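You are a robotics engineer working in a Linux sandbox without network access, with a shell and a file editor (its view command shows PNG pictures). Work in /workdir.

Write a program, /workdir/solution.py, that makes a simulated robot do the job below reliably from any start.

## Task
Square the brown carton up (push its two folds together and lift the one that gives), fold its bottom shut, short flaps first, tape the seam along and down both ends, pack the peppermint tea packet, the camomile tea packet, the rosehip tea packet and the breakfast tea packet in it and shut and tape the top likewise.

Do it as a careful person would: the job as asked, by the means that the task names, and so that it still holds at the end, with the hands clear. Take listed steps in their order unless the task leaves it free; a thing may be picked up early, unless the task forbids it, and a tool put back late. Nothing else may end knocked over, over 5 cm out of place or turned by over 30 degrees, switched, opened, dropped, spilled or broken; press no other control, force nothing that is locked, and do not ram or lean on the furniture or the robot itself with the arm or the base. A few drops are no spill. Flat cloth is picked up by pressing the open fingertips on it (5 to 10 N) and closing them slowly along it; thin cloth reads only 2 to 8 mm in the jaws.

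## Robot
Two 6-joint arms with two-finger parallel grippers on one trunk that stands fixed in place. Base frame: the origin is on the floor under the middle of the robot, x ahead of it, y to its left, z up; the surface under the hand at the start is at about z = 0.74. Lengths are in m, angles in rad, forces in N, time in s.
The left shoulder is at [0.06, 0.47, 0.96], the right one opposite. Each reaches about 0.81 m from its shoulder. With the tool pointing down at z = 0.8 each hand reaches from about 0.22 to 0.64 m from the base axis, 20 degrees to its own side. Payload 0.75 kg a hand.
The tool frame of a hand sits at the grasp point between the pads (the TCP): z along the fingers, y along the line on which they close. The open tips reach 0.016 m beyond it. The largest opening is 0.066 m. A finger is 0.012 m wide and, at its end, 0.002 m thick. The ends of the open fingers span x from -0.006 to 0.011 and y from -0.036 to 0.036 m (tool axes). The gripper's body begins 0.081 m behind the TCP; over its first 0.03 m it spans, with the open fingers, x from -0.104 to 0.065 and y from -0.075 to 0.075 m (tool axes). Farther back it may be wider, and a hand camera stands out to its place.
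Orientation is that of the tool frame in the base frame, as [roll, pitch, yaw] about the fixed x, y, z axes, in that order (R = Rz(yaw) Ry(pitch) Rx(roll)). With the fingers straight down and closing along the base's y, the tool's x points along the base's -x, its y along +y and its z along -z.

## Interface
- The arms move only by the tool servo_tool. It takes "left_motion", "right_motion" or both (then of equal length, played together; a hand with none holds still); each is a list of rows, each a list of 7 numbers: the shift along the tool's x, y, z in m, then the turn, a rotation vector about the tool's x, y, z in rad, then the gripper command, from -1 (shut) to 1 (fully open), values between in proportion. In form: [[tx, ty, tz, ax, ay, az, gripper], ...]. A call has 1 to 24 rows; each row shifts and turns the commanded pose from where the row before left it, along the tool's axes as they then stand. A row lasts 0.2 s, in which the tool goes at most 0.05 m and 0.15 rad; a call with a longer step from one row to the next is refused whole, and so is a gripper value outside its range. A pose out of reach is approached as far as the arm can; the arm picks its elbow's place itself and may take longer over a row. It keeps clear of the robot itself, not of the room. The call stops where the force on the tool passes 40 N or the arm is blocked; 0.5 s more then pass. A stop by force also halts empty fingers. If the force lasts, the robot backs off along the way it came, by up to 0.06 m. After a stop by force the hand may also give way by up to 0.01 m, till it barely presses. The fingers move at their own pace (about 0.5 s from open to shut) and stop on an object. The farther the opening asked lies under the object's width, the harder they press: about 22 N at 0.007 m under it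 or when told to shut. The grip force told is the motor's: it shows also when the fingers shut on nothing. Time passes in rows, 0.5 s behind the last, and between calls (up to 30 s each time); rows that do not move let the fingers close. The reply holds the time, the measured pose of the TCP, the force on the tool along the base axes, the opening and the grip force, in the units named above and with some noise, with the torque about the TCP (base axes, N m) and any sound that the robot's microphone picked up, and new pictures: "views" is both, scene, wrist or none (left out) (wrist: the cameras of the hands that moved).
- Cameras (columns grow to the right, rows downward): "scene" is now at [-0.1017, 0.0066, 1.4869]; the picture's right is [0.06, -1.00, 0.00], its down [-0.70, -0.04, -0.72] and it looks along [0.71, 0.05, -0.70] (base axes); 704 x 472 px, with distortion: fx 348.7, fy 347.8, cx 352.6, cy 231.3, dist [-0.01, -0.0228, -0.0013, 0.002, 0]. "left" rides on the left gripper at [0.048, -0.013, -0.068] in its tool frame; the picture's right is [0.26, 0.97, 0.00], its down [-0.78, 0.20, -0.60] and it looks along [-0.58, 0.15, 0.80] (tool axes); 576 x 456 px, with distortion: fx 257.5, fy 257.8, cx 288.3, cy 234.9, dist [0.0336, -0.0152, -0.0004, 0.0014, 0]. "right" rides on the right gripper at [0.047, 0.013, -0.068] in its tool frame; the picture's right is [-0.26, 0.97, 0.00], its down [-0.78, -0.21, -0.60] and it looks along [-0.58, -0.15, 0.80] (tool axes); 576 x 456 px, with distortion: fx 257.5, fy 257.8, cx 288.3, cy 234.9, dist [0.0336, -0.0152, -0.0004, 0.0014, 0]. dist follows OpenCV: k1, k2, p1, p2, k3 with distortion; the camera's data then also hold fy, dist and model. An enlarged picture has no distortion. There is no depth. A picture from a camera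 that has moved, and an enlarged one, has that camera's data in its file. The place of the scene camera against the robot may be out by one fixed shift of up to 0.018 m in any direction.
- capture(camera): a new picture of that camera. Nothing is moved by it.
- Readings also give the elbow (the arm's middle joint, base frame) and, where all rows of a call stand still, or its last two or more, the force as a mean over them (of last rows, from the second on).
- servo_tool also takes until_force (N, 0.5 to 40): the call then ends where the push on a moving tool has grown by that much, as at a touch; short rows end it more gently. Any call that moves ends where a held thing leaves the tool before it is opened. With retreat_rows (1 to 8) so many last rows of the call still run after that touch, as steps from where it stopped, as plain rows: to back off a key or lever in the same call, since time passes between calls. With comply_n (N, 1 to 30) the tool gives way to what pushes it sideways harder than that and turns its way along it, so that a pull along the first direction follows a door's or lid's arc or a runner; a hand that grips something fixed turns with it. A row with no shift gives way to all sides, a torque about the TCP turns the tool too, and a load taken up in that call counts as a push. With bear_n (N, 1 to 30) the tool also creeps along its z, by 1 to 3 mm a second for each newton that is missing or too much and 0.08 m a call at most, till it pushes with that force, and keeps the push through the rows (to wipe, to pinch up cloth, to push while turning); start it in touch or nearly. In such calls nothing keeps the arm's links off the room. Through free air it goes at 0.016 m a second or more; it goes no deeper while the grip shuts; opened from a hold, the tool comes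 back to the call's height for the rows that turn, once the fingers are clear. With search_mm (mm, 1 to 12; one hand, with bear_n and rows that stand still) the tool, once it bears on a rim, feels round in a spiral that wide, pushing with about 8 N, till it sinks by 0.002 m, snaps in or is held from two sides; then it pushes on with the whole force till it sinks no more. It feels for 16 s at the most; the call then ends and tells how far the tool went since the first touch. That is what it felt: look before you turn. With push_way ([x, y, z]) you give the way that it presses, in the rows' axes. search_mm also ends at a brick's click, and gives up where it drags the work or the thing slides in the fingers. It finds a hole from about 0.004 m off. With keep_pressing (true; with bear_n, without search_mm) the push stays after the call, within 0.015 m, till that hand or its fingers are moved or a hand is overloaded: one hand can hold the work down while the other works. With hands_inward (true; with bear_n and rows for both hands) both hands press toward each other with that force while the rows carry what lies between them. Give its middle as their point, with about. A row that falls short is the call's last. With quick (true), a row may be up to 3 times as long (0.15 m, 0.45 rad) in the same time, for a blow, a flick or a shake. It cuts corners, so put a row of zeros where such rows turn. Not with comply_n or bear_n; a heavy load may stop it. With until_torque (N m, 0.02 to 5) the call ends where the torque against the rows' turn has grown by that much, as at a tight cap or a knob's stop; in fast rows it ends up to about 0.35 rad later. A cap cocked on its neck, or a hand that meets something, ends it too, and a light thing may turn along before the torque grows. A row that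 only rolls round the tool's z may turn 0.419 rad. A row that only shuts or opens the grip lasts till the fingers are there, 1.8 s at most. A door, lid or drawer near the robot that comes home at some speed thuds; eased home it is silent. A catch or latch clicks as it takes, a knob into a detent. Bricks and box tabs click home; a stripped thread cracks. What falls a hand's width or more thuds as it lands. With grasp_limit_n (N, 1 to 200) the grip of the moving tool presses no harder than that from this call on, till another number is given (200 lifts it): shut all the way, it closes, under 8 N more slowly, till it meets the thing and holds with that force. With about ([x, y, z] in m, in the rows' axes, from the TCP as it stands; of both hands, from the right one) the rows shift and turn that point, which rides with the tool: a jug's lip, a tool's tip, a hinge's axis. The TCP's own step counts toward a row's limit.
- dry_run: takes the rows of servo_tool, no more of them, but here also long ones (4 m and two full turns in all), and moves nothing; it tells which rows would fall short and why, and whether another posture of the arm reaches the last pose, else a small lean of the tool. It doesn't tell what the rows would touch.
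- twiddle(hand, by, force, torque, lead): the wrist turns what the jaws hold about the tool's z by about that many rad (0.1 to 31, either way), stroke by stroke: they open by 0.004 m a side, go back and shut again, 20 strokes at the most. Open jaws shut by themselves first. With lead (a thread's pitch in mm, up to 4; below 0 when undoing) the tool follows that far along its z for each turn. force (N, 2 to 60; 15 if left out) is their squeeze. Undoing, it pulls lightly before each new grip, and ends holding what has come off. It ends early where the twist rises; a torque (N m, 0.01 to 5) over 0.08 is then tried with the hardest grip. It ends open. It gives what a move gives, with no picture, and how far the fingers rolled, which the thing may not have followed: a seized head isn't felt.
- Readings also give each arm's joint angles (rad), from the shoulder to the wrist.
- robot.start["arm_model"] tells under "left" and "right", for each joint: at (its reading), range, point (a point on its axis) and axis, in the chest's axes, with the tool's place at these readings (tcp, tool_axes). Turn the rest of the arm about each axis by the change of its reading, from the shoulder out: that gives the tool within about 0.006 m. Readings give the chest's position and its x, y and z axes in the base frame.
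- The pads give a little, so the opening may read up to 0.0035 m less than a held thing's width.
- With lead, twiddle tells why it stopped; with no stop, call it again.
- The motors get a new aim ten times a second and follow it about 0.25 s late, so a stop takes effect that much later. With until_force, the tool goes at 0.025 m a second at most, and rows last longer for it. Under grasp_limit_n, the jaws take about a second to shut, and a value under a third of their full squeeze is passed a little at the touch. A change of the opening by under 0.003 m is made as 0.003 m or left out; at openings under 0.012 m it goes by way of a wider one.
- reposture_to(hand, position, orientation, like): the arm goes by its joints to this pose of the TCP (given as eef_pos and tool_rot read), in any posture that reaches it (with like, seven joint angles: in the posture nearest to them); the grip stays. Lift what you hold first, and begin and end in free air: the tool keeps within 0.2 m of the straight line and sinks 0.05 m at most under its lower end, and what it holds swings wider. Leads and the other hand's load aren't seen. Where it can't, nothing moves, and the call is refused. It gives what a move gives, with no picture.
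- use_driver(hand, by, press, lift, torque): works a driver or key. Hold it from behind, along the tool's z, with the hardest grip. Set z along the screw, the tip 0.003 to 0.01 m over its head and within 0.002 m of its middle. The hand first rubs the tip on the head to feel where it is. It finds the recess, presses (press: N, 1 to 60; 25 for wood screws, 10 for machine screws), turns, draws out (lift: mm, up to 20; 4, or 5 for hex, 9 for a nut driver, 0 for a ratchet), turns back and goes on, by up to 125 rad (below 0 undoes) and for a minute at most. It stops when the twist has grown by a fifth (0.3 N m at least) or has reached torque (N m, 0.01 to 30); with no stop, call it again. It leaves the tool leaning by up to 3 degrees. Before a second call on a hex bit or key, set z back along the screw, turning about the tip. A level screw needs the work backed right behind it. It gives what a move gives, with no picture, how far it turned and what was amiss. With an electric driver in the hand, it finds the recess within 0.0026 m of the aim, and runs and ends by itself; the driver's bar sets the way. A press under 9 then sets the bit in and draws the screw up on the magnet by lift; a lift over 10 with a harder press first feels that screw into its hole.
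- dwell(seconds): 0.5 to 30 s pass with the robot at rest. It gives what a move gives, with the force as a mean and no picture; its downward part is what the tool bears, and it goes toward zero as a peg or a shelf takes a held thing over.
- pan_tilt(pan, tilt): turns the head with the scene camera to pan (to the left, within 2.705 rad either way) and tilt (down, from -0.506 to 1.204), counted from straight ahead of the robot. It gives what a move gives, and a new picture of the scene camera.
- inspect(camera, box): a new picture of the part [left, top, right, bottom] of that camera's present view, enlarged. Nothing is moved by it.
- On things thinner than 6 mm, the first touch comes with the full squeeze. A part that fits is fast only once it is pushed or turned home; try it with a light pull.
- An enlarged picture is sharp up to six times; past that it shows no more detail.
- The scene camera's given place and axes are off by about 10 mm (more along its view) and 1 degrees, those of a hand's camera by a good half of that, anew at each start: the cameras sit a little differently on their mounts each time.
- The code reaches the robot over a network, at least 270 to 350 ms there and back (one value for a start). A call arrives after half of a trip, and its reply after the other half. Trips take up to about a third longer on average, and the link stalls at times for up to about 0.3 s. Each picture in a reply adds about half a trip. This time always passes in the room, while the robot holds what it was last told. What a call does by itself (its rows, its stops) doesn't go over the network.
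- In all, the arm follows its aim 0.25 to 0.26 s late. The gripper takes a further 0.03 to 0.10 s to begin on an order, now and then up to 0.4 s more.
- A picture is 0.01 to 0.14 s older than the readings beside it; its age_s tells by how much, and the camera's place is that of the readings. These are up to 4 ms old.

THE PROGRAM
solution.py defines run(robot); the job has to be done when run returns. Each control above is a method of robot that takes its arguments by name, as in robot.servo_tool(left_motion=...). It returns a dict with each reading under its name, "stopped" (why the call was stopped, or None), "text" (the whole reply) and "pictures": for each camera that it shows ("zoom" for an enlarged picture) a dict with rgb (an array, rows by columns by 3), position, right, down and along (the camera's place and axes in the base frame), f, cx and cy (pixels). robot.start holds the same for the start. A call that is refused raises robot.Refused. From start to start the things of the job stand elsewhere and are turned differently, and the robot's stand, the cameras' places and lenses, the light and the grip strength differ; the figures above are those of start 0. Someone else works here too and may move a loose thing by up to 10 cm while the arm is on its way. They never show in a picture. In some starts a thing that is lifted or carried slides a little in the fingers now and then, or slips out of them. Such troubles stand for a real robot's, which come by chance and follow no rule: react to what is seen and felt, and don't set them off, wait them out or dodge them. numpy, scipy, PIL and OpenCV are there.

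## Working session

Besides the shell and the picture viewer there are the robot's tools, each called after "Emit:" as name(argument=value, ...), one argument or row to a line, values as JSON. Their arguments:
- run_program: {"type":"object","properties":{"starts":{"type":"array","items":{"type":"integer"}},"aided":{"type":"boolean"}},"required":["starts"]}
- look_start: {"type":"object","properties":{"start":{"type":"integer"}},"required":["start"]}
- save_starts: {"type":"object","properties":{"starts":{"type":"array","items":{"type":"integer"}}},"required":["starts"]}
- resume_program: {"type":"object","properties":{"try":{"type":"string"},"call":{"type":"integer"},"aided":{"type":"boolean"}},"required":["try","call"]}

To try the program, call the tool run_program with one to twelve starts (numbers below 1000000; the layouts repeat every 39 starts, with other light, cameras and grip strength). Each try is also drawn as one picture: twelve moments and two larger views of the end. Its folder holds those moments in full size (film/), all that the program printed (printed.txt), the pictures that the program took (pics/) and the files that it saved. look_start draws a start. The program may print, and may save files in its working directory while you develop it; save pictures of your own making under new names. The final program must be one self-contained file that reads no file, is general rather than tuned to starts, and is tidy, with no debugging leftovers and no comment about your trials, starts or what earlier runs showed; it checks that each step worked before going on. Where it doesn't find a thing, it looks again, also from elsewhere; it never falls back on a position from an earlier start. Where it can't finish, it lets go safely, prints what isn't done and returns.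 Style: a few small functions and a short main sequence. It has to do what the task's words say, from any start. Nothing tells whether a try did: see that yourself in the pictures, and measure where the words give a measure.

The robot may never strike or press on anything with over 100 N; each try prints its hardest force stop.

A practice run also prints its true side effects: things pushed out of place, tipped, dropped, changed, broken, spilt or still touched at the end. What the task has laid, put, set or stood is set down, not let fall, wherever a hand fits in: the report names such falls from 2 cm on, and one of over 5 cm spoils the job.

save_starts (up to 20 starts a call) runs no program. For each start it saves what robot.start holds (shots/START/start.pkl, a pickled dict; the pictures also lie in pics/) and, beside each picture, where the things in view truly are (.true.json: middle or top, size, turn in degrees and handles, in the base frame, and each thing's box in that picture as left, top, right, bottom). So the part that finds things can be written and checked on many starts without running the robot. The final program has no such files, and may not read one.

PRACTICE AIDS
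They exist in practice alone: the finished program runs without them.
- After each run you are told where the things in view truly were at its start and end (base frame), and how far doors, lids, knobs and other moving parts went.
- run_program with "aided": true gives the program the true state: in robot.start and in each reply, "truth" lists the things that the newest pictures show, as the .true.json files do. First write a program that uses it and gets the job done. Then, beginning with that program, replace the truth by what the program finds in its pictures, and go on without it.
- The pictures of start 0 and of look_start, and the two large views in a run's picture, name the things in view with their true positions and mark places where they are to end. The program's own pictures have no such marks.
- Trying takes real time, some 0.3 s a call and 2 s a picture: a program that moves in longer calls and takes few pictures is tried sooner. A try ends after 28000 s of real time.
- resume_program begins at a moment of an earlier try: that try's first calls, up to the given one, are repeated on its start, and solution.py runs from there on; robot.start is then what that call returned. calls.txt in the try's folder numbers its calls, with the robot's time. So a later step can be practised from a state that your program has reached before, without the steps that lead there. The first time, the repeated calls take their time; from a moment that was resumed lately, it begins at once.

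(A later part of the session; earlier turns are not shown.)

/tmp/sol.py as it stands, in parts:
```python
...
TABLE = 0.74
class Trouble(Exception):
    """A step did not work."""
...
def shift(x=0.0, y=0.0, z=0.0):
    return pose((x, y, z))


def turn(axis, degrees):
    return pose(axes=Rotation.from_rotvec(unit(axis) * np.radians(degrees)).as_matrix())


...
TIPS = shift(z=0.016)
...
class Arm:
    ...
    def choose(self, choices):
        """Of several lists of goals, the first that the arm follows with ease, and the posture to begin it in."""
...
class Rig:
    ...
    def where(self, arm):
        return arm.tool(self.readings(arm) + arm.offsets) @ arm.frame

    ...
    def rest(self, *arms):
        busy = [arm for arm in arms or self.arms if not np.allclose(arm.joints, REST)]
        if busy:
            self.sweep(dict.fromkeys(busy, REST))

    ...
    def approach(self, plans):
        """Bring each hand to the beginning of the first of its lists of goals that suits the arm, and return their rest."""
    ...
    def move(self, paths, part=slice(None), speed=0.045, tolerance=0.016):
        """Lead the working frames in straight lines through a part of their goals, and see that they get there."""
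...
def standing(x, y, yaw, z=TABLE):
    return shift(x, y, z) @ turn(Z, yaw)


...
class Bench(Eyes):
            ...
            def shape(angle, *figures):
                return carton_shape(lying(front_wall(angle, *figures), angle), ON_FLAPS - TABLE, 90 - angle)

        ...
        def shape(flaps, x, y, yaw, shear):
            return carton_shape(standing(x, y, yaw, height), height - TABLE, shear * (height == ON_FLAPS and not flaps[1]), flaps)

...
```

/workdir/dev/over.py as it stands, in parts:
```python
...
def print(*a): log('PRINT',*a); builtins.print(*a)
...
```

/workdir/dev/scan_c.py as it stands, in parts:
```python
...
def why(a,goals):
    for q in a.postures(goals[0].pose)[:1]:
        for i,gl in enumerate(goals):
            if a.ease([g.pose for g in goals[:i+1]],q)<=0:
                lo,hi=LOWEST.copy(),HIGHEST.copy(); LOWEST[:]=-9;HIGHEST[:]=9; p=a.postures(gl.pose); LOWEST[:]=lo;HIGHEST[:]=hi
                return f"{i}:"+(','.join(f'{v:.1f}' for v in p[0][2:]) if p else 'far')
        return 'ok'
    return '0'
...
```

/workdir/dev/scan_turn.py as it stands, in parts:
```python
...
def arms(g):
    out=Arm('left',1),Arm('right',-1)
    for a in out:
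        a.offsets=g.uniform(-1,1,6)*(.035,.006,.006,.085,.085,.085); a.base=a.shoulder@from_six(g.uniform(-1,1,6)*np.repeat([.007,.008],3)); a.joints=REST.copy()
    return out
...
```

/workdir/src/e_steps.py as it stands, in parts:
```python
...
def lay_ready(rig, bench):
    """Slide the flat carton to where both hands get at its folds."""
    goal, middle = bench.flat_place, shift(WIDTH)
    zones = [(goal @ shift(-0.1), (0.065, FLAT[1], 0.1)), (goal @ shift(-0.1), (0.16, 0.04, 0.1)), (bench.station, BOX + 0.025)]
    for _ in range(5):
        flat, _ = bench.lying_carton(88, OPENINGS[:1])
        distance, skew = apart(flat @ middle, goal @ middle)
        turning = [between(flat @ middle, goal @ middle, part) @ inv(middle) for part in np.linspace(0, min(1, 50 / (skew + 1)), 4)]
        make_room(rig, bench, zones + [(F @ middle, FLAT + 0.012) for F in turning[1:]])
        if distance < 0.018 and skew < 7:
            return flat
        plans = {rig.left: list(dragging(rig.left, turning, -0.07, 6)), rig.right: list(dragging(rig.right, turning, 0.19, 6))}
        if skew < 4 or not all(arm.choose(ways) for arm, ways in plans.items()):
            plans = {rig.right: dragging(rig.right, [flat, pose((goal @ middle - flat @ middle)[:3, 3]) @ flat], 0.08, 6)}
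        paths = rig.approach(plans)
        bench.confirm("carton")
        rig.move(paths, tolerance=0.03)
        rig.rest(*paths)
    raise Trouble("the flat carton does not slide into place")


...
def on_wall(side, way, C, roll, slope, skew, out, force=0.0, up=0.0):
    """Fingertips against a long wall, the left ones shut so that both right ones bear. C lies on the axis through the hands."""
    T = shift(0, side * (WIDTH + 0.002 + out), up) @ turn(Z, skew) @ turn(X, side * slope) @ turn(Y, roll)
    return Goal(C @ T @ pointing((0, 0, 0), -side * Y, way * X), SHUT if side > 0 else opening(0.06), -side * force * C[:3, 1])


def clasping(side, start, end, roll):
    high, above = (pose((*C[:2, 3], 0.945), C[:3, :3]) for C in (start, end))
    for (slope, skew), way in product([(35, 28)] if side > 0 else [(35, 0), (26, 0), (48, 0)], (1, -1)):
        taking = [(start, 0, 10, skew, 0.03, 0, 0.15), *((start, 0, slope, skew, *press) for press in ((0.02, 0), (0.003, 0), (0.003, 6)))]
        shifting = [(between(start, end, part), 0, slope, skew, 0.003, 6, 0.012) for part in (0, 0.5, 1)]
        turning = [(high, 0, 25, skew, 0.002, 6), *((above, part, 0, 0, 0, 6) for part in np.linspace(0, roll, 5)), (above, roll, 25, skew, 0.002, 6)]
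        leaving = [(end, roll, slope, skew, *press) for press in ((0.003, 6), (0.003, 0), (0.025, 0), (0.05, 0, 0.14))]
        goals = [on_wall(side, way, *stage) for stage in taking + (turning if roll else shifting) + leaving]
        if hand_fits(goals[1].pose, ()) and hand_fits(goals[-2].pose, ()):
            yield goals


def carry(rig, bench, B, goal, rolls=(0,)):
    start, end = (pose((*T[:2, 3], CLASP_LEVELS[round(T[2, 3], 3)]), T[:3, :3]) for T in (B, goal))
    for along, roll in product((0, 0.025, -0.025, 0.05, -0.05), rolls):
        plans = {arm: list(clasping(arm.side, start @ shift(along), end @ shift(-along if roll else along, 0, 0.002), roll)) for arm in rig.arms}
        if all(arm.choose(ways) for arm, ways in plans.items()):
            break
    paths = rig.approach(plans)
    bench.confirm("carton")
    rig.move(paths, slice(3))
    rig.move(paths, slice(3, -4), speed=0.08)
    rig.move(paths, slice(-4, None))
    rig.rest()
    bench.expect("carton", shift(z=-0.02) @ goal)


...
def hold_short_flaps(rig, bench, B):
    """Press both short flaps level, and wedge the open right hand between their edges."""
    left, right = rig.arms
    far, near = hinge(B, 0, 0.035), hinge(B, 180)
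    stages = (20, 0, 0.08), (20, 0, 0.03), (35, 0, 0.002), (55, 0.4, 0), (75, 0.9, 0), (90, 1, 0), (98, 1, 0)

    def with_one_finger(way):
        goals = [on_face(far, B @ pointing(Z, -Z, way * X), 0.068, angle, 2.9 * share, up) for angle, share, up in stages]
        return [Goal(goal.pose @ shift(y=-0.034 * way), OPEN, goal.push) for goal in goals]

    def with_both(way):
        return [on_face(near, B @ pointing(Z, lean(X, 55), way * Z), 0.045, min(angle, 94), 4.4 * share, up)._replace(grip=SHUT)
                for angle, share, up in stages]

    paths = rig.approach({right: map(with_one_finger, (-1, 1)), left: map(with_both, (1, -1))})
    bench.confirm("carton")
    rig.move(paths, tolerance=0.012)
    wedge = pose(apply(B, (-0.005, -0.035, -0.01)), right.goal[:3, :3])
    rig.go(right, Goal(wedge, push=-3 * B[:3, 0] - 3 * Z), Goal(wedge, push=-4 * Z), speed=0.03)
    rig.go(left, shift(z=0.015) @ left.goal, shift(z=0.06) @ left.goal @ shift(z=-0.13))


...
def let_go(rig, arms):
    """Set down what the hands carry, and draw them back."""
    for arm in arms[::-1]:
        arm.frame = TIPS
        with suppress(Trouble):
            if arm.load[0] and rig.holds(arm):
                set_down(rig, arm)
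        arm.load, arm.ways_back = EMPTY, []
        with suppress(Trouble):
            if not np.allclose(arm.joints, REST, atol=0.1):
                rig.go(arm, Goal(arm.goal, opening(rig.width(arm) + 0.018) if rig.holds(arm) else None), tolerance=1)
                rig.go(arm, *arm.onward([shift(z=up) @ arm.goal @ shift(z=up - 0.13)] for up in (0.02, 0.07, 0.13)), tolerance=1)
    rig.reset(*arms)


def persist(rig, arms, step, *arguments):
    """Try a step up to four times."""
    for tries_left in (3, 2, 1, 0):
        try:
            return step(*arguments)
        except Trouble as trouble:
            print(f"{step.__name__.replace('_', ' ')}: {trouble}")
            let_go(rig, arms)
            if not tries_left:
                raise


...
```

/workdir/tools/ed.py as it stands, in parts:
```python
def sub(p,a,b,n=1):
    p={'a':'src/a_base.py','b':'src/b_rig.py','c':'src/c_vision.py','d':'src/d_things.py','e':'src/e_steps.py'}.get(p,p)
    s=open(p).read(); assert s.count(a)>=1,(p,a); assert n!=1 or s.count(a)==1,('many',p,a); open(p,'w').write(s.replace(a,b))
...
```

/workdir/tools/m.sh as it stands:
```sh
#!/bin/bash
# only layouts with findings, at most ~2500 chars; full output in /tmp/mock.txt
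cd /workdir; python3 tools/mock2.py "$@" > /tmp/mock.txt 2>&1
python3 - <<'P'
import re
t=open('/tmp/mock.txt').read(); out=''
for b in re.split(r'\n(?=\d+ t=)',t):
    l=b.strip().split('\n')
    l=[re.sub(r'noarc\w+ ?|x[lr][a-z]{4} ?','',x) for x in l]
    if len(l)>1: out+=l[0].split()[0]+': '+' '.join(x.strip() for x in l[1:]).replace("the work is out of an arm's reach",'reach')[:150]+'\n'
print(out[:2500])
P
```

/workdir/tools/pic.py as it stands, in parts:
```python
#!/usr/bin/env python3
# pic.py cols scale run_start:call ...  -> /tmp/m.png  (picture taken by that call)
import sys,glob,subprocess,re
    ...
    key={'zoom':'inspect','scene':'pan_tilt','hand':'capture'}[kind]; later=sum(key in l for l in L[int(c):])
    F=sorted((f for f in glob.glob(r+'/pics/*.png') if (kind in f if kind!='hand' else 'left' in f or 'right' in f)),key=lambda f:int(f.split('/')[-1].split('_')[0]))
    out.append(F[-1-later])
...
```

View /workdir/runs/073_start101/film.png

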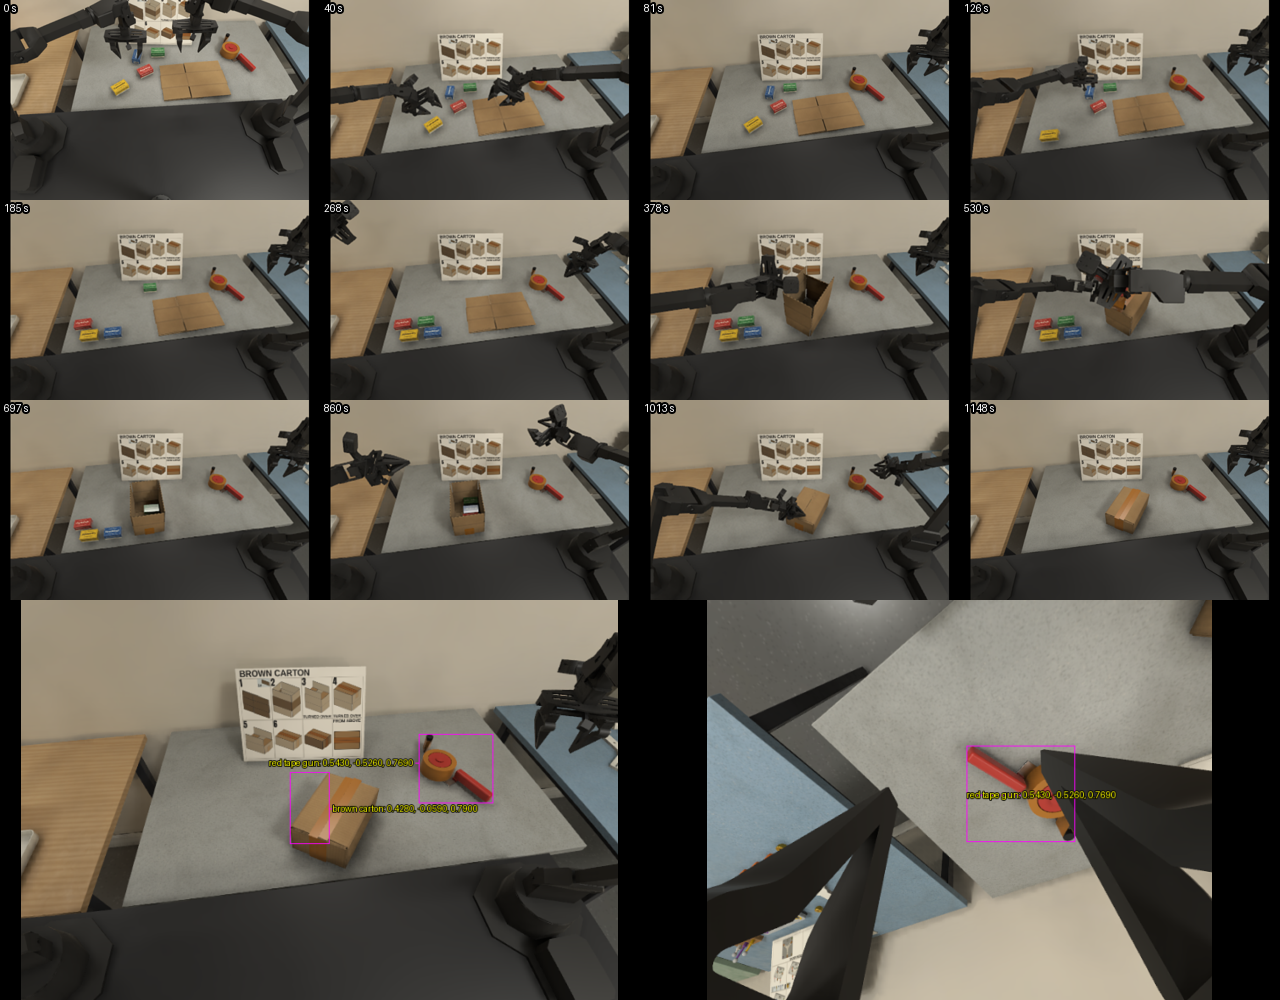

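```bash
cd /workdir && cat > tools/ends.py <<'E'
import sys,glob,os,cv2,numpy as np
run=sys.argv[1]; tiles=[]
for d in sorted(glob.glob(f'runs/{run}_start*'),key=lambda s:int(s.split('start')[1])):
    P=sorted(glob.glob(d+'/pics/*.png'),key=lambda s:int(os.path.basename(s).split('_')[0]))
    idx=[i for i,p in enumerate(P) if p.endswith('_right.png') and int(os.path.basename(p).split('_')[0])>80]
    left=[i for i,p in enumerate(P) if p.endswith('_left.png') and int(os.path.basename(p).split('_')[0])>80]
    split=left[0] if left else len(P)
    use=[[i for i in idx if i<split][-1:],[i for i in idx if i>split][-1:]]
    row=[]
    for u in use:
        for k in (-1,0):
            if not u: row.append(np.zeros((190,200,3),np.uint8)); continue
            im=cv2.imread(P[u[0]+k]); h,w=im.shape[:2]
            im=im[int(h*.22):int(h*.86),int(w*.17):int(w*.83)] if k else im[int(h*.08):int(h*.85),int(w*.15):int(w*.85)]
            im=np.clip(im*(170/np.percentile(im,90)),0,255).astype(np.uint8)
            row.append(cv2.resize(im,(200,190),interpolation=cv2.INTER_AREA))
    row=np.hstack(row); cv2.putText(row,d.split('start')[1],(3,16),0,.55,(0,255,255),2); tiles.append(row)
if len(tiles)%2: tiles.append(0*tiles[0])
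cv2.imwrite('/tmp/m.png',np.vstack([np.hstack(tiles[i:i+2]) for i in range(0,len(tiles),2)]))
E
python3 tools/ends.py 073
```

```text
(no output)
```

View /tmp/m.png

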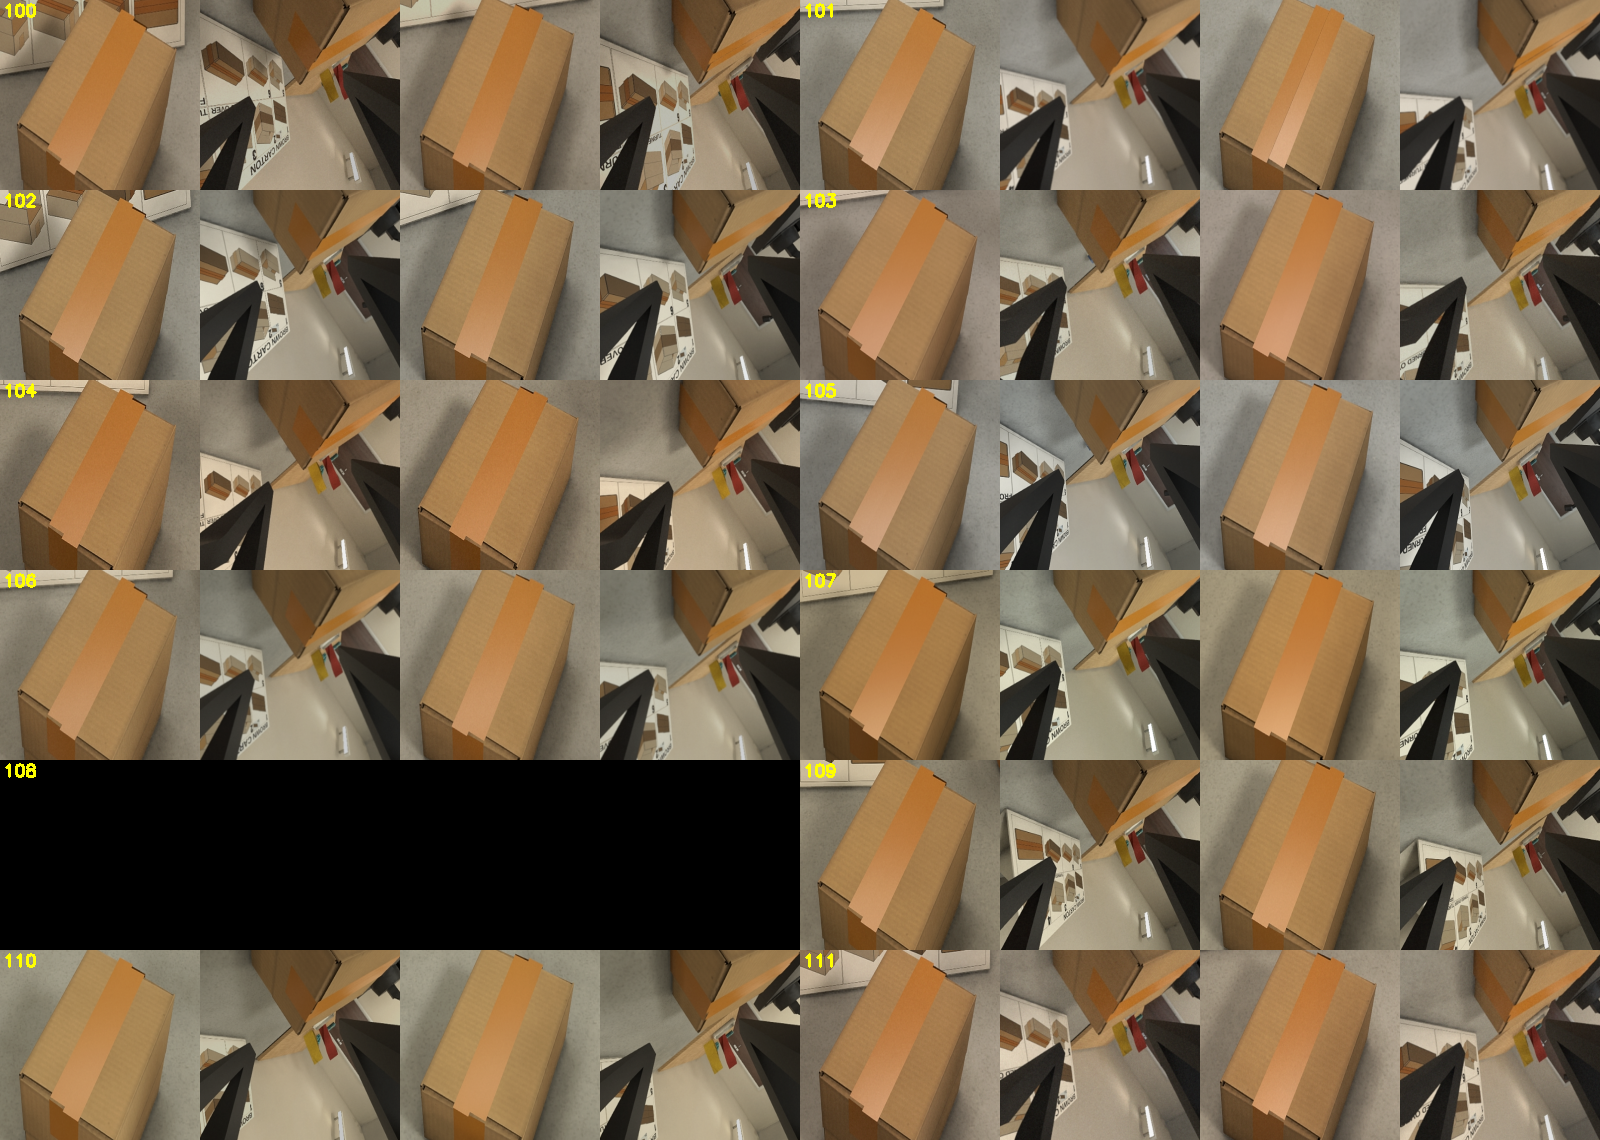

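```bash
cd /workdir && cp solution.py backup/solution_073.py
cat dev/over.py | cut -c1-260; cat tools/dev.sh
```

```text
# ---- development only
import pickle, os, sys, time, builtins, traceback
_LOG=open('log.txt','a'); D=dict(n=0,T={},new={},step='',k=0)
def log(*a): _LOG.write(' '.join(map(str,a))+'\n'); _LOG.flush()
def print(*a): log('PRINT',*a); builtins.print(*a)
np.set_printoptions(precision=3,suppress=True,linewidth=200)
def mm(v): return ','.join(f'{x*1000:.0f}' for x in v)
def pz(T): return f'{mm(T[:2,3])},{yaw_of(T):.0f}'
def line():
    return '/'.join(f'{f.lineno}' for f in traceback.extract_stack() if f.filename==Rig.go.__code__.co_filename and survey.__code__.co_firstlineno<f.lineno<log.__code__.co_firstlineno and f.name not in('persist','run','seal'))
_call=Rig.call
def call(s,control,**k):
    D['n']+=1; real=s.robot
    class Spy:
        Refused=real.Refused
        def __getattr__(_,c):
            def f(**k):
                r=getattr(real,c)(**k)
                if r.get('truth'): D['new']={t['name']:t for t in r['truth']}; D['T'].update(D['new'])
                extra=[l for l in r['text'].split('\n') if l and not l.startswith(('t:','left_','right_','chest','head','left joints','right joints'))]
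                if extra and c in('servo_tool','reposture_to') and k.get('views','none')=='none': log(f"   [{D['n']}] >>",[e[:200] for e in extra])
                return r
            return f
    s.robot=Spy()
    try: return _call(s,control,**k)
    finally: s.robot=real
Rig.call=call
def boxtruth():
    c=D['new'].get('brown carton')
    return (f"box {mm(c['centre'])},{c.get('yaw')},t{c.get('tilt')} " if c else '')+' '.join(''.join(w[0] for w in n.split()[2:4])+f"{t['now']:.0f}" for n,t in sorted(D['new'].items()) if 'now' in t and abs(t['now'])>1.5)
_move=Rig.move
FINE=(); ROWS=0
def move(s,paths,*a,**k):
    n=len(next(iter(paths.values()))[a[0] if a else slice(None)])
    if D['k'] in FINE and n>1:
        for i in range(n): move(s,{x:list(g)[a[0] if a else slice(None)][i:i+1] for x,g in paths.items()},**(k if i==n-1 else dict(k,tolerance=1)))
        return
    if ROWS and k.get('speed')==.03 and k.get('tolerance')==.025:
        out=[]
        for g in paths[s.right]:
            r=s.rips; _move(s,{s.right:[g]},speed=.03,tolerance=1); out.append(roller(s)+'R'*(s.rips-r))
        log('ROLL',*out)
        paths={s.right:paths[s.right][-1:]}
    try: return _move(s,paths,*a,**k)
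    finally:
        b=boxtruth(); log(f"[{D['n']}] L{line()}",*[f"{x.name[0]}:{mm(s.where(x)[:3,3])} e={mm(s.miss(x))} w={s.width(x)*1000:.0f} F={mm(np.array(s.reply[x.name+'_contact_force'])/1000)}" for x in paths],'' if b==D.get('b') else '| '+b); D['b']=b
Rig.move=move
_sweep=Rig.sweep
def sweep(s,post,*a,**k):
    cross=[x.name for x,q in post.items() if q[4]*x.joints[4]<0]
    try: return _sweep(s,post,*a,**k)
    finally:
        for x,q in post.items():
            d=s.readings(x)+x.offsets-q
            if np.abs(d).max()>.06: log(f"[{D['n']}] L{line()} SWEEP {x.name} cross={x.name in cross} dq={d} to {q}")
Rig.sweep=sweep
def spy(name,true):
    old=getattr(Bench,name)
    def f(s,*a):
        r=old(s,*a); T=r[0] if isinstance(r,tuple) else r; t=D['new'].get(true(*a)) if true else None
        log(f"[{D['n']}] see {name} {a if name=='packet' else ''} {pz(T)} {r[1] if isinstance(r,tuple) else ''}",f"true {mm(t['centre'][:2])},{t.get('yaw')}" if t else '',boxtruth() if 'carton' in name else '')
        return r
    setattr(Bench,name,f)
spy('lying_carton',None); spy('carton',None); spy('packet',lambda n:n+' packet'); spy('gun',lambda:'red tape gun')
_hg=Bench.held_gun
def hg(s,e):
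    W=_hg(s,e); v=to_six(inv(e)@W); t=D['new'].get('red tape gun')
    log(f"[{D['n']}] held gun",mm(v[:3]),np.degrees(v[3:]).round(1),t and ('true c',mm(apply(inv(W),t['centre'])),'h',mm(apply(inv(W),t['handles'][0])-(-.0935,-.0165,0)))); return W
Bench.held_gun=hg
_seek=Bench.seek
_sight=View.sight
def sight(s,mask,shape,*search):
    fit=s.fit(mask,shape,*search); s.fit=lambda *a:fit; ok='bad'
    try: r=_sight(s,mask,shape,*search); ok='ok'; return r
    finally:
        del s.fit; im=np.clip(s.rgb*128,0,255).astype(np.uint8).copy(); solids=shape(fit[0],*fit[1]); ins=s.outline(solids)>0; m=mask>0
        for P in solids: cv2.polylines(im,[cv2.convexHull((s.pixels(P)*16).astype(np.int32))],True,(0,255,255),1,cv2.LINE_AA,4)
        cv2.imwrite(f"fit{D['n']:03d}_{ok}.jpg",im[...,::-1])
        if ok=='bad' and ins.any(): log(f"[{D['n']}] BAD sight {fit} in={m[ins].mean():.2f} plain={(s.plain&~m)[ins].mean():.2f} ring={m[grown(ins,8)&~grown(ins,3)].mean():.2f} edge={ins.sum()-ins[1:-1,1:-1].sum()}")
View.sight=sight
def confirm(s,name,old=Bench.confirm):
    z=s.zoom
    def zoom(*a):
        v=z(*a); t=s.seen[name]; c=v.coloured('any')&(v.value>.35); q=v.share(v.plain,t.marks),v.share(c,t.margin),v.share(c,t.marks)
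        if max(q[:2])>.03: log(f"[{D['n']}] confirm {name[:3]}",*(f'{x*100:.0f}' for x in q))
        return v
    s.zoom=zoom
    try: return old(s,name)
    finally: del s.zoom
Bench.confirm=confirm
_persist=persist
class Done(BaseException): pass
def persist(rig,arms,step,*a):
    if sys._getframe(1).f_code.co_name!='run': return _persist(rig,arms,step,*a)
    bench=a[1]; D['k']+=1
    if RESUME:
        st=pickle.load(open(f'/workdir/runs/{RESUME[0]}/st{RESUME[1]}.pkl','rb'))
        if D['k']<st['k']: return
        if D['k']==st['k']:
            D['n']=RESUME[1]; bench.__dict__.update(st['bench']); bench.seen={k:Sighting(*(*v,v[-1])[:5]) for k,v in bench.seen.items()}
            for arm,d in zip(rig.arms,st['arms']): arm.__dict__.update(d)
    pickle.dump(dict(k=D['k'],arms=[dict(x.__dict__,ways_back=[]) for x in rig.arms],bench={**{k:v for k,v in bench.__dict__.items() if k!='rig'},'seen':{k:tuple(v) for k,v in bench.seen.items()}}),open(f"st{D['n']}.pkl",'wb'))
    log(f"=== {D['k']} {step.__name__} {a[2:]} call {D['n']} t={rig.reply['t']}")
    if D['k']==UPTO: raise Done
    def once(*a):
        try: return step(*a)
        except Trouble:
            log('TROUBLE at',[f.lineno for f in traceback.extract_tb(sys.exc_info()[2])]); D['bad']=D.get('bad',0)+1
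            if D['bad']>MAXBAD: bench.zoom(np.array([.4,-.1,.8]),.45); log(repr(sys.exc_info()[1])); raise Done
            raise
    once.__name__=step.__name__
    return _persist(rig,arms,once,*a)
_run=run
def run(robot):
    if RESUME: robot.start['pictures']=pickle.load(open('/workdir/shots/0/start.pkl','rb'))['pictures']
    try: _run(robot)
    except Done: pass
    except Exception: log(traceback.format_exc()); raise
    log('END',D['n'])
_hand=Bench.hand
def hand(s,arm): D['v']=_hand(s,arm); return D['v']
Bench.hand=hand
def packed_along(view,B,*names,old=packed_along):
    r=old(view,B,*names); log(f"[{D['n']}] inside {[n[:3] for n in names]} {len(r)}",mm([min(r),max(r)]) if r else '',*(f"{n[:3]}:{mm(apply(inv(B),t['centre']))},t{t.get('tilt')}" for n,t in D['new'].items() if 'packet' in n and abs(apply(inv(B),t['centre'])[1
def shows_tape(view,B,places,contrast,old=shows_tape):
    px=view.pixels(apply(B,np.array(places)[:,None]+np.outer((-0.01,0.01,-0.046,0.046),Y))); c=cv2.remap(cv2.blur(view.rgb,(7,7)),px.astype(np.float32),None,1)+.02
    q=np.linalg.norm(np.log(c[:,:2].mean(1)/c[:,2:].mean(1)),axis=1); r=old(view,B,places,contrast)
    log(f"[{D['n']}] TAPE",'seam' if len(q)>3 else 'far' if places[0][0]>0 else 'near',r,*(f'{v*100:.0f}' for v in q)); return r
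def truegun(rig):
    t=D['new'].get('red tape gun'); W=rig.where(rig.right)@inv(ROLLER)
    c,h=np.array(t['centre']),np.array(t['handles'][0]); a=W[:3,:3]@unit((.0935,.0165,0)); b=unit(c-h)
    return pose(c,Rotation.from_rotvec(np.cross(a,b)).as_matrix()@W[:3,:3])
def truebox():
    c=D['T']['brown carton']; m=np.array(c['centre'])-.076*heading((c['yaw']+90)%180); return standing(m[0],m[1],(c['yaw']+90)%180-90,ON_FLAPS if c['centre'][2]>.83 else UPRIGHT)
def roller(rig):
    if 'red tape gun' not in D['new']: return '?'
    P=inv(truebox())@truegun(rig)@ROLLER; return f"({mm(P[:3,3])} t{np.degrees(np.arctan2(P[0,0],-P[2,0])):.0f} w{rig.width(rig.right)*1000:.1f})"
def mark(rig,bench,k):
    pickle.dump(dict(k=k,arms=[dict(x.__dict__,ways_back=[]) for x in rig.arms],bench={**{k:v for k,v in bench.__dict__.items() if k!='rig'},'seen':{k:tuple(v) for k,v in bench.seen.items()}}),open(f"st{D['n']}.pkl",'wb')); log('MARK',D['n'])
def roll(rig,B,*rows,old=roll):
    r=rig.rips
    try: return old(rig,B,*rows)
    finally: log('ROLLED',rows[-1],roller(rig)+'R'*(rig.rips-r))
#!/bin/bash
# dev.sh [UPTO] [MAXBAD] [try call]
cd /workdir; cat src/*.py dev/over.py $X > solution.py
r=None; [ -n "$3" ] && r="('$3',$4)"
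echo "UPTO,MAXBAD,RESUME=${1:-0},${2:-0},$r" >> solution.py; echo "FINE=[$FINE]" >> solution.py; python3 -m py_compile solution.py && echo built
```

```bash
cd /workdir && for f in runs/07[012]_start*/log.txt; do awk -v f=${f:5:12} '/=== (8|17) seal/{s=$2; n=0} s&&/w=66/&&/ r:/&&n==0&&/ l:/{n=1; next} n>=1&&n<=4&&/^\[/{ if(n==1||n>=3){m=$0; sub(/^.* e=/,"e=",m); gsub(/box [0-9]+,-?[0-9]+,[0-9]+,|,t90| (bw|lw|rw)[0-9]+| w=[0-9]+/,"",m); if(s==17) gsub(/ [a-z]b[0-9]+/,"",m); o=o" ;"m}; n++; if(n==5){print f,s,o; o=""; s=0}}' $f; done | cut -c1-210 | sed 's/_start/_/; s/\.0//g; s/ | / /g' | awk '$2==8' 
```

```text
070_1/l 8  ;e=1,-2,-2 F=1,1,5 141 lb101 rb92 ;e=-2,-1,3 F=-3,4,5 141 fb75 lb102 rb91 ;e=3,3,-2 F=0,2,12 141 fb90 lb102 rb91
070_10/ 8  ;e=-2,1,-0 F=1,0,3 141 lb97 rb95 ;e=-2,-0,-1 F=-4,7,5 140 fb79 lb97 rb97 ;e=3,2,0 F=1,2,13 140 fb90 lb97 rb97
070_12/ 8  ;e=-1,-1,-1 F=4,3,2 143 lb100 rb93 ;e=-2,-1,3 F=-4,6,5 143 fb76 lb99 rb88 ;e=3,3,-1 F=1,2,11 142 fb90 lb99 rb90
070_17/ 8  ;e=2,-2,-1 F=1,1,4 141 lb99 rb92 ;e=-3,-0,-1 F=-5,8,4 141 fb79 lb100 rb93 ;e=3,4,-2 F=-1,2,12 141 fb91 lb100 rb93
070_2/l 8  ;e=-2,-1,-2 F=1,2,4 142 lb100 rb93 ;e=-4,-1,-1 F=-5,6,5 142 bt2 fb78 lb101 rb93 ;e=3,3,-2 F=2,2,13 142 bt2 fb91 lb101 rb93
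070_22/ 8  ;e=2,-2,0 F=2,0,4 141 lb98 rb93 ;e=-1,-0,-1 F=-4,7,5 141 fb78 lb100 rb94 ;e=2,2,-1 F=2,1,12 141 fb91 lb100 rb95
070_26/ 8  ;e=1,-1,0 F=5,4,2 143 lb99 rb95 ;e=-0,-2,1 F=-1,5,5 143 fb77 lb98 rb94 ;e=4,1,-1 F=1,1,13 143 fb90 lb98 rb94
070_29/ 8  ;e=-0,1,-1 F=1,1,4 142 ft2 lb100 rb97 ;e=-2,1,-1 F=-5,7,5 142 fb78 lb100 rb92 ;e=3,3,-2 F=1,2,13 142 fb91 lb101 rb92
070_3/l 8  ;e=-2,-2,-3 F=2,2,3 142 lb102 rb92 ;e=-3,-0,-2 F=-4,7,3 141 fb79 lb103 rb93 ;e=3,3,-1 F=2,0,12 141 fb91 lb103 rb93
070_37/ 8  ;e=-0,-1,0 F=1,1,5 142 lb99 rb93 ;e=-1,-1,2 F=-4,6,4 142 fb77 lb100 rb88 ;e=5,3,-0 F=3,-1,10 141 fb90 lb100 rb90
070_4/l 8  ;e=-1,-2,-0 F=1,-1,4 140 lb99 rb95 ;e=-2,-1,0 F=-4,4,5 140 fb78 lb100 rb91 ;e=2,1,-1 F=-1,5,14 140 fb90 lb100 rb91
070_8/l 8  ;e=-2,1,-3 F=1,1,4 142 lb98 rb98 ;e=-1,-1,2 F=-3,4,4 141 fb78 lb98 rb99 ;e=4,3,0 F=-0,2,13 141 fb90 lb98 rb99
071_1/l 8  ;e=1,-2,-2 F=1,0,4 141 lb101 rb93 ;e=-4,-2,3 F=-3,4,5 141 fb76 lb102 rb93 ;e=2,3,-1 F=0,4,12 141 fb91 lb102 rb93
071_11/ 8  ;e=-1,-1,-0 F=0,1,6 141 lb100 rb94 ;e=-3,-1,2 F=-4,6,5 141 fb77 lb101 rb95 ;e=3,2,-0 F=0,4,14 141 fb91 lb101 rb95
071_12/ 8  ;e=0,0,-1 F=5,4,3 144 lb100 rb94 ;e=-2,-0,2 F=-4,5,4 144 fb77 lb100 rb92 ;e=2,3,-1 F=-0,3,12 144 fb90 lb100 rb92
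071_15/ 8  ;e=-0,-2,-2 F=0,-1,4 142 lb100 rb97 ;e=16,2,46 F=-7,21,26 142 bt6 fb36 ft-5 lb100 rb82 ;e=0,-6,-2 F=-4,-6,5 142 bt7 fb39 ft-5 lb100 rb82
071_17/ 8  ;e=1,-1,-1 F=0,1,4 142 lb99 rb93 ;e=-1,0,2 F=-4,6,6 142 fb76 lb100 rb88 ;e=4,3,-2 F=0,2,12 142 fb90 lb101 rb90
071_24/ 8  ;e=-0,-1,-3 F=1,1,4 142 lb100 rb94 ;e=-3,-1,1 F=-4,6,5 142 fb78 lb101 rb95 ;e=4,2,0 F=1,1,13 142 fb91 lb102 rb95
071_26/ 8  ;e=0,-1,-0 F=3,2,3 142 lb99 rb94 ;e=-0,-0,1 F=-3,4,5 142 fb77 lb98 rb93 ;e=3,2,-1 F=1,2,13 142 fb90 lb98 rb93
071_3/l 8  ;e=-3,-1,-1 F=2,0,4 141 ft2 lb100 rb97 ;e=-2,-1,0 F=-3,3,5 141 fb79 lb101 rb93 ;e=3,4,-0 F=1,1,13 141 fb91 lb102 rb94
071_31/ 8  ;e=-1,0,-1 F=1,-0,6 141 ft2 lb101 rb96 ;e=-1,1,1 F=-3,7,5 141 fb78 lb102 rb96 ;e=3,2,-1 F=1,3,13 141 fb91 lb102 rb96
071_34/ 8  ;e=1,-2,-2 F=-0,-1,3 141 lb100 rb96 ;e=-3,1,1 F=-4,5,5 141 fb77 lb101 rb90 ;e=1,3,-1 F=-0,2,13 141 fb90 lb101 rb90
071_4/l 8  ;e=1,-1,-1 F=1,1,5 141 lb100 rb96 ;e=-0,-1,4 F=-4,5,4 141 fb76 lb101 rb90 ;e=3,1,-1 F=0,1,12 141 fb90 lb101 rb90
071_9/l 8  ;e=-1,-3,-2 F=0,-1,4 140 lb101 rb95 ;e=-4,0,-1 F=-5,8,5 139 fb78 lb102 rb95 ;e=6,4,-1 F=2,2,12 139 fb91 lb102 rb95
072_1/l 8  ;e=-0,-3,-2 F=2,-1,4 140 lb98 rb96 ;e=-2,1,-2 F=-4,7,5 140 fb78 lb99 rb97 ;e=2,3,-2 F=-3,6,13 140 fb90 lb99 rb97
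072_12/ 8  ;e=-1,-2,-3 F=6,4,3 143 lb101 rb95 ;e=-2,-0,1 F=-6,7,4 143 fb78 lb100 rb94 ;e=2,2,-0 F=1,3,13 143 bt2 fb91 lb100 rb94
072_14/ 8  ;e=1,-2,-1 F=1,-0,4 140 lb99 rb95 ;e=-1,0,-1 F=-4,5,5 140 fb78 lb100 rb96 ;e=4,2,-1 F=2,0,12 140 bt2 fb91 lb101 rb95
072_15/ 8  ;e=-0,-3,-2 F=1,-1,4 142 lb100 rb94 ;e=-3,-0,-0 F=-4,6,5 142 fb78 lb101 rb94 ;e=2,2,-1 F=1,2,13 142 fb91 lb101 rb94
072_20/ 8  ;e=3,-3,-1 F=6,4,3 140 lb100 rb91 ;e=-3,0,-0 F=-4,6,5 140 fb76 lb100 rb92 ;e=2,3,-3 F=1,2,11 140 fb90 lb100 rb92
072_25/ 8  ;e=0,-1,-1 F=1,1,3 139 lb97 rb97 ;e=-3,-1,-2 F=-4,7,6 139 fb78 lb97 rb98 ;e=4,3,-1 F=-0,3,12 139 fb90 lb97 rb98
072_26/ 8  ;e=3,-3,-1 F=6,3,2 141 lb98 rb97 ;e=-0,-1,1 F=-2,4,6 140 fb77 lb96 rb99 ;e=3,2,-1 F=0,2,13 140 fb90 lb95 rb99
072_27/ 8  ;e=1,-3,-3 F=0,-1,5 141 lb99 rb97 ;e=-2,-2,1 F=-4,4,4 141 fb78 lb98 rb99 ;e=4,3,-0 F=0,3,13 141 fb90 lb98 rb99
072_30/ 8  ;e=-6,3,-0 F=1,3,6 143 lb80 rb100 ;e=-8,-3,1 F=-4,4,5 141 fb78 ft-2 lb88 rb101 ;e=16,4,26 F=-0,7,24 141 bb2 bt4 fb53 ft-5 lb85 rb102
072_33/ 8  ;e=2,-4,-1 F=2,1,3 141 ft2 lb96 rb97 ;e=-2,1,-1 F=-4,6,5 141 fb78 lb96 rb99 ;e=2,3,-1 F=-0,4,14 141 fb90 lb96 rb99
072_35/ 8  ;e=1,-1,-2 F=-0,-1,3 140 lb95 rb99 ;e=-5,-0,-2 F=-4,6,4 140 fb79 lb96 rb100 ;e=4,3,-0 F=-1,4,14 140 fb90 lb96 rb100
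072_38/ 8  ;e=3,-4,-1 F=2,0,4 141 lb100 rb94 ;e=-3,0,-1 F=-4,7,6 141 fb78 lb98 rb97 ;e=4,3,-1 F=1,2,12 141 fb90 lb98 rb97
```

```bash
cd /workdir && cat dev/scan_c.py; cat tools/ed.py; grep -n "reposture_to" runs/073_start101/calls.txt | cut -c1-60 | tr '\n' ';'
```

```text
exec(open('/workdir/dev/scan_turn.py').read().split("def tw")[0])
from collections import Counter
def why(a,goals):
    for q in a.postures(goals[0].pose)[:1]:
        for i,gl in enumerate(goals):
            if a.ease([g.pose for g in goals[:i+1]],q)<=0:
                lo,hi=LOWEST.copy(),HIGHEST.copy(); LOWEST[:]=-9;HIGHEST[:]=9; p=a.postures(gl.pose); LOWEST[:]=lo;HIGHEST[:]=hi
                return f"{i}:"+(','.join(f'{v:.1f}' for v in p[0][2:]) if p else 'far')
        return 'ok'
    return '0'
for x in (.378,.40,.43):
  S=standing(x,-.12,-35); P=standing(x,.7*(x-.385),0)
  for name,F,G,h0,h1,rolls in (('PS',P,S,.82,.82,(0,)),('SS',S,S,.82,.82,(0,)),('ss',S,S,.832,.832,(0,)),('PP',P,P,.82,.82,(0,)),('turn',S,P,.832,.82,(180,-180))):
    g=np.random.default_rng(1); n=0; c=Counter()
    for k in range(20):
        A=arms(g); d=g.uniform(-1,1,3)*((.016,.016,6) if name=='PS' else (.03,.045,14)); L=[]
        start,end=shift(d[0],d[1],h0-TABLE)@F@turn(Z,d[2]),shift(z=h1-TABLE)@G
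        for along, roll in product(ALONG, rolls):
            W=[list(clasping(a.side,start@shift(along),end@shift(-along if roll else along,0,.002),roll)) for a in A]
            if all(a.choose(w) for a,w in zip(A,W)): c[along]+=1; break
            if along==0: L.append(' | '.join(' '.join(why(a,w) for w in ws) for a,ws in zip(A,W)))
        else:
            n+=1
            if n<2: print('    ',(d*(1000,1000,1)).round(),*L)
    print(name,x,'X',n,dict(c))
def sub(p,a,b,n=1):
    p={'a':'src/a_base.py','b':'src/b_rig.py','c':'src/c_vision.py','d':'src/d_things.py','e':'src/e_steps.py'}.get(p,p)
    s=open(p).read(); assert s.count(a)>=1,(p,a); assert n!=1 or s.count(a)==1,('many',p,a); open(p,'w').write(s.replace(a,b))
def cut(p,a,z,b):
    """replace from a up to (not including) z"""
    p={'a':'src/a_base.py','b':'src/b_rig.py','c':'src/c_vision.py','d':'src/d_things.py','e':'src/e_steps.py'}.get(p,p)
    s=open(p).read(); i=s.index(a); j=s.index(z,i+1) if z else len(s); open(p,'w').write(s[:i]+b+s[j:])
2:2 5.0 s reposture_to;3:3 6.0 s reposture_to;120:120 271.2 s reposture_to;121:121 272.6 s reposture_to;135:135 298.6 s reposture_to;244:244 601.4 s reposture_to;245:245 603.0 s reposture_to;255:255 634.3 s reposture_to;256:256 635.9 s reposture_to;364:364 858.4 s reposture_to;365:365 860.1 s reposture_to;371:371 876.0 s reposture_to;372:372 877.8 s reposture_to;429:429 1036.3 s reposture_to;
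```

```bash
cd /workdir && sed -n 1,12p dev/scan_turn.py | cut -c1-250; cat > dev/scan_r.py <<'E'
exec(open('/workdir/dev/scan_c.py').read().split("for x in (.378")[0])
import sys
g=np.random.default_rng(1)
for x in (.378,.435):
  S=standing(x,-.12,-35)
  for h in (.832,):
    for yaw in (-35,-22,-12,12,22,35):
        row=[]
        for dx,dy in ((0,0),(-.03,0),(.04,0),(0,-.06),(0,.06),(.09,0),(0,-.1)):
            A=arms(g); start,end=shift(dx,dy,h-TABLE)@S@turn(Z,yaw),shift(z=h-TABLE)@S; r=''
            for along in (0,.025,-.025,.05,-.05):
                W=[list(clasping(a.side,start@shift(along),end@shift(along,0,.002),0)) for a in A]
                if all(a.choose(w) for a,w in zip(A,W)): r='ok'; break
                if along==0: r='|'.join('ok' if a.choose(ws) else why(a,ws[0]) if ws else 'nofit' for a,ws in zip(A,W))
            row.append(r)
        print(x,yaw,' ; '.join(row))
E
python3 dev/scan_r.py
```

```text
import os,glob,sys
os.environ['OMP_NUM_THREADS']='1'
exec(''.join(open(f).read() for f in sorted(glob.glob('/workdir/src/*.py'))))
def arms(g):
    out=Arm('left',1),Arm('right',-1)
    for a in out:
        a.offsets=g.uniform(-1,1,6)*(.035,.006,.006,.085,.085,.085); a.base=a.shoulder@from_six(g.uniform(-1,1,6)*np.repeat([.007,.008],3)); a.joints=REST.copy()
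    return out
def tw(side,start,end,roll,s):
    high, above = (pose((*C[:2, 3], 0.945), C[:3, :3]) for C in (start, end))
    stages = [(start, 0, 10, 0.03, 0, 0.15), (start, 0, s, 0.02), (start, 0, s, 0.003), (start, 0, s, 0.003, 6), (high, 0, 25, 0.002, 6),
              *((above, part, 0, 0, 6) for part in np.linspace(0, roll, 5)), (above, roll, 25, 0.002, 6),
0.378 -35 0|6:2.5,2.2,0.2,-2.4 ; 0|6:2.5,2.3,0.2,-2.5 ; 0|ok ; 0|6:2.5,2.2,0.2,-2.4 ; 0|6:2.5,2.2,0.2,-2.4 ; 0|ok ; 0|6:2.5,2.2,0.2,-2.4
0.378 -22 0|6:2.5,2.4,0.2,-2.6 ; 1:0.6,1.0,1.3,-1.6|6:2.5,2.1,0.2,-2.4 ; 0|ok ; 0|5:2.5,-3.0,0.2,3.0 ; ok|6:2.5,2.1,0.2,-2.3 ; 0|ok ; 0|5:2.6,3.0,0.2,-3.0
0.378 -12 ok|5:2.5,2.9,0.1,-2.9 ; ok|5:2.5,-3.1,0.2,3.1 ; ok ; 0|10:2.4,0.5,0.5,-0.6 ; ok ; 0|ok ; 0|10:2.4,0.5,0.5,-0.6
0.378 12 ok ; ok ; ok ; ok ; ok ; ok ; ok
0.378 22 ok ; ok ; ok ; ok ; ok ; ok ; ok
0.378 35 ok ; ok ; ok ; 2:1.6,2.9,0.1,-2.9|ok ; ok ; ok ; 1:1.4,2.6,0.0,-2.6|ok
0.435 -35 0|ok ; 0|6:2.3,1.8,0.3,-2.1 ; 0|ok ; 0|ok ; 0|ok ; 0|ok ; 0|ok
0.435 -22 0|ok ; 0|ok ; 0|ok ; 0|ok ; ok ; 0|ok ; 0|ok
0.435 -12 ok ; ok ; 0|ok ; 0|ok ; ok ; 0|ok ; 0|ok
0.435 12 ok ; ok ; ok ; ok ; ok ; ok ; ok
0.435 22 ok ; ok ; ok ; ok ; ok ; ok ; ok
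0.435 35 ok ; ok ; ok ; 1:1.4,1.7,0.1,-1.8|ok ; ok ; ok ; 1:1.3,0.9,0.1,-0.9|ok
```

```bash
cd /workdir && python3 - <<'E'
exec(open('tools/ed.py').read())
sub('e',"@ turn(Z, skew) @ turn(X, side * slope) @ turn(Y, roll)","@ turn(Z if side > 0 else Y, skew) @ turn(X, side * slope) @ turn(Y, roll)")
sub('e',"[(35, 0), (26, 0), (48, 0)], (1, -1))","[(35, 0), (26, 0), (48, 0), (40, 35), (40, -35)], (1, -1))")
E
sed -i 's/for along in (0,.025,-.025,.05,-.05)/for along in (0,.025,-.025,.05,-.05,-.07)/; s/for yaw in (-35,-22,-12,12,22,35)/for yaw in (-22,-15,-10,-5,0)/; s/r=.ok.; break/r=f"ok{along*1000:.0f}"; break/' dev/scan_r.py; python3 dev/scan_r.py
```

```text
0.378 -22 0|ok ; ok|6:2.5,2.3,0.2,-2.5 ; ok-70 ; 0|ok ; ok0 ; 0|ok ; 0|ok
0.378 -15 ok0 ; ok25 ; ok-50 ; 0|ok ; ok0 ; 0|ok ; 0|ok
0.378 -10 ok0 ; ok0 ; ok-25 ; ok-25 ; ok0 ; ok-50 ; ok-50
0.378 -5 ok0 ; ok0 ; ok0 ; ok0 ; ok0 ; ok-25 ; ok-25
0.378 0 ok0 ; ok0 ; ok0 ; ok0 ; ok0 ; ok0 ; ok0
0.435 -22 0|ok ; 0|ok ; 0|ok ; 0|ok ; ok-50 ; 0|ok ; 0|ok
0.435 -15 ok-50 ; ok-25 ; 0|ok ; 0|ok ; ok-25 ; 0|ok ; 0|ok
0.435 -10 ok-25 ; ok0 ; ok-50 ; ok-70 ; ok0 ; 0|ok ; 0|ok
0.435 -5 ok0 ; ok0 ; ok-25 ; ok-50 ; ok0 ; 0|ok ; ok-70
0.435 0 ok0 ; ok0 ; ok-25 ; ok-25 ; ok0 ; ok-50 ; ok-50
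```

```bash
cd /workdir && python3 - <<'E'
exec(open('tools/ed.py').read())
sub('e','''def carry(rig, bench, B, goal, rolls=(0,)):
''','''def push_round(rig, C):
    """Turn the carton toward the left arm, by pushing on its far end."""
    rig.move(rig.approach({rig.right: clasping(-1, C @ shift(0.07), C @ shift(0.065, 0.045) @ turn(Z, 18), 0)}))
    rig.rest()


def carry(rig, bench, B, goal, rolls=(0,)):
''')
sub('e','''product((0, 0.025, -0.025, 0.05, -0.05), rolls):''','''product((0, 0.025, -0.025, 0.05, -0.05), rolls):''')
sub('e','''            break
    paths = rig.approach(plans)
''','''            break
    else:
        push_round(rig, start)
        raise Trouble("the carton stood out of the left arm's reach")
    paths = rig.approach(plans)
''')
sub('e','''(75, 0.9, 0), (90, 1, 0), (98, 1, 0)''','''(75, 0.9, 0), (90, 1, 0), (103, 1, 0)''')
sub('e','''(-0.005, -0.035, -0.01)''','''(-0.004, -0.035, -0.015)''')
sub('e','''    """Set down what the hands carry, and draw them back."""
    for arm in arms[::-1]:
        arm.frame = TIPS
''','''    """Stop pressing, set down what the hands carry, and draw them back."""
    with suppress(Trouble):
        rig.move({arm: [rig.where(arm)] for arm in arms}, tolerance=1)
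    for arm in arms[::-1]:
        arm.frame = TIPS
''')
sub('e','''    """Try a step up to four times."""
    for tries_left in (3, 2, 1, 0):''','''    """Try a step up to six times."""
    for tries_left in reversed(range(6)):''')
E
cat > dev/scan_p.py <<'E'
exec(open('/workdir/dev/scan_c.py').read().split("for x in (.378")[0])
g=np.random.default_rng(1)
for x in (.378,.435):
  S=standing(x,-.12,-35)
  for h in (.832,.82):
    for yaw in (-35,-22,-10):
        row=[]
        for dx,dy in ((0,0),(-.03,0),(.04,0),(0,-.06),(0,.06),(.09,0),(0,-.1)):
            a=arms(g)[1]; C=shift(dx,dy,h-TABLE)@S@turn(Z,yaw); ws=list(clasping(-1, C @ shift(0.07), C @ shift(0.065, 0.045) @ turn(Z, 18), 0))
            row.append('ok' if a.choose(ws) else why(a,ws[0]) if ws else 'nofit')
        print(x,h,yaw,' ; '.join(row))
E
python3 dev/scan_p.py; tools/m.sh 0 3 12 15 26 30 36
```

```text
0.378 0.832 -35 ok ; 10:2.5,-0.2,0.4,0.3 ; ok ; ok ; ok ; ok ; 5:2.7,3.0,0.2,-3.0
0.378 0.832 -22 ok ; ok ; ok ; ok ; ok ; ok ; ok
0.378 0.832 -10 ok ; ok ; ok ; ok ; ok ; ok ; ok
0.378 0.82 -35 ok ; nofit ; ok ; ok ; ok ; ok ; 5:2.7,3.1,0.3,-3.1
0.378 0.82 -22 ok ; ok ; ok ; ok ; ok ; ok ; ok
0.378 0.82 -10 ok ; ok ; ok ; ok ; ok ; ok ; ok
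0.435 0.832 -35 ok ; ok ; ok ; ok ; ok ; ok ; ok
0.435 0.832 -22 ok ; ok ; ok ; ok ; ok ; ok ; ok
0.435 0.832 -10 ok ; ok ; ok ; ok ; ok ; ok ; ok
0.435 0.82 -35 ok ; ok ; ok ; ok ; ok ; ok ; ok
0.435 0.82 -22 ok ; ok ; ok ; ok ; ok ; ok ; ok
0.435 0.82 -10 ok ; ok ; ok ; ok ; ok ; ok ; ok
```

```bash
cd /workdir && tools/dev.sh 0 9
```

```text
built
```

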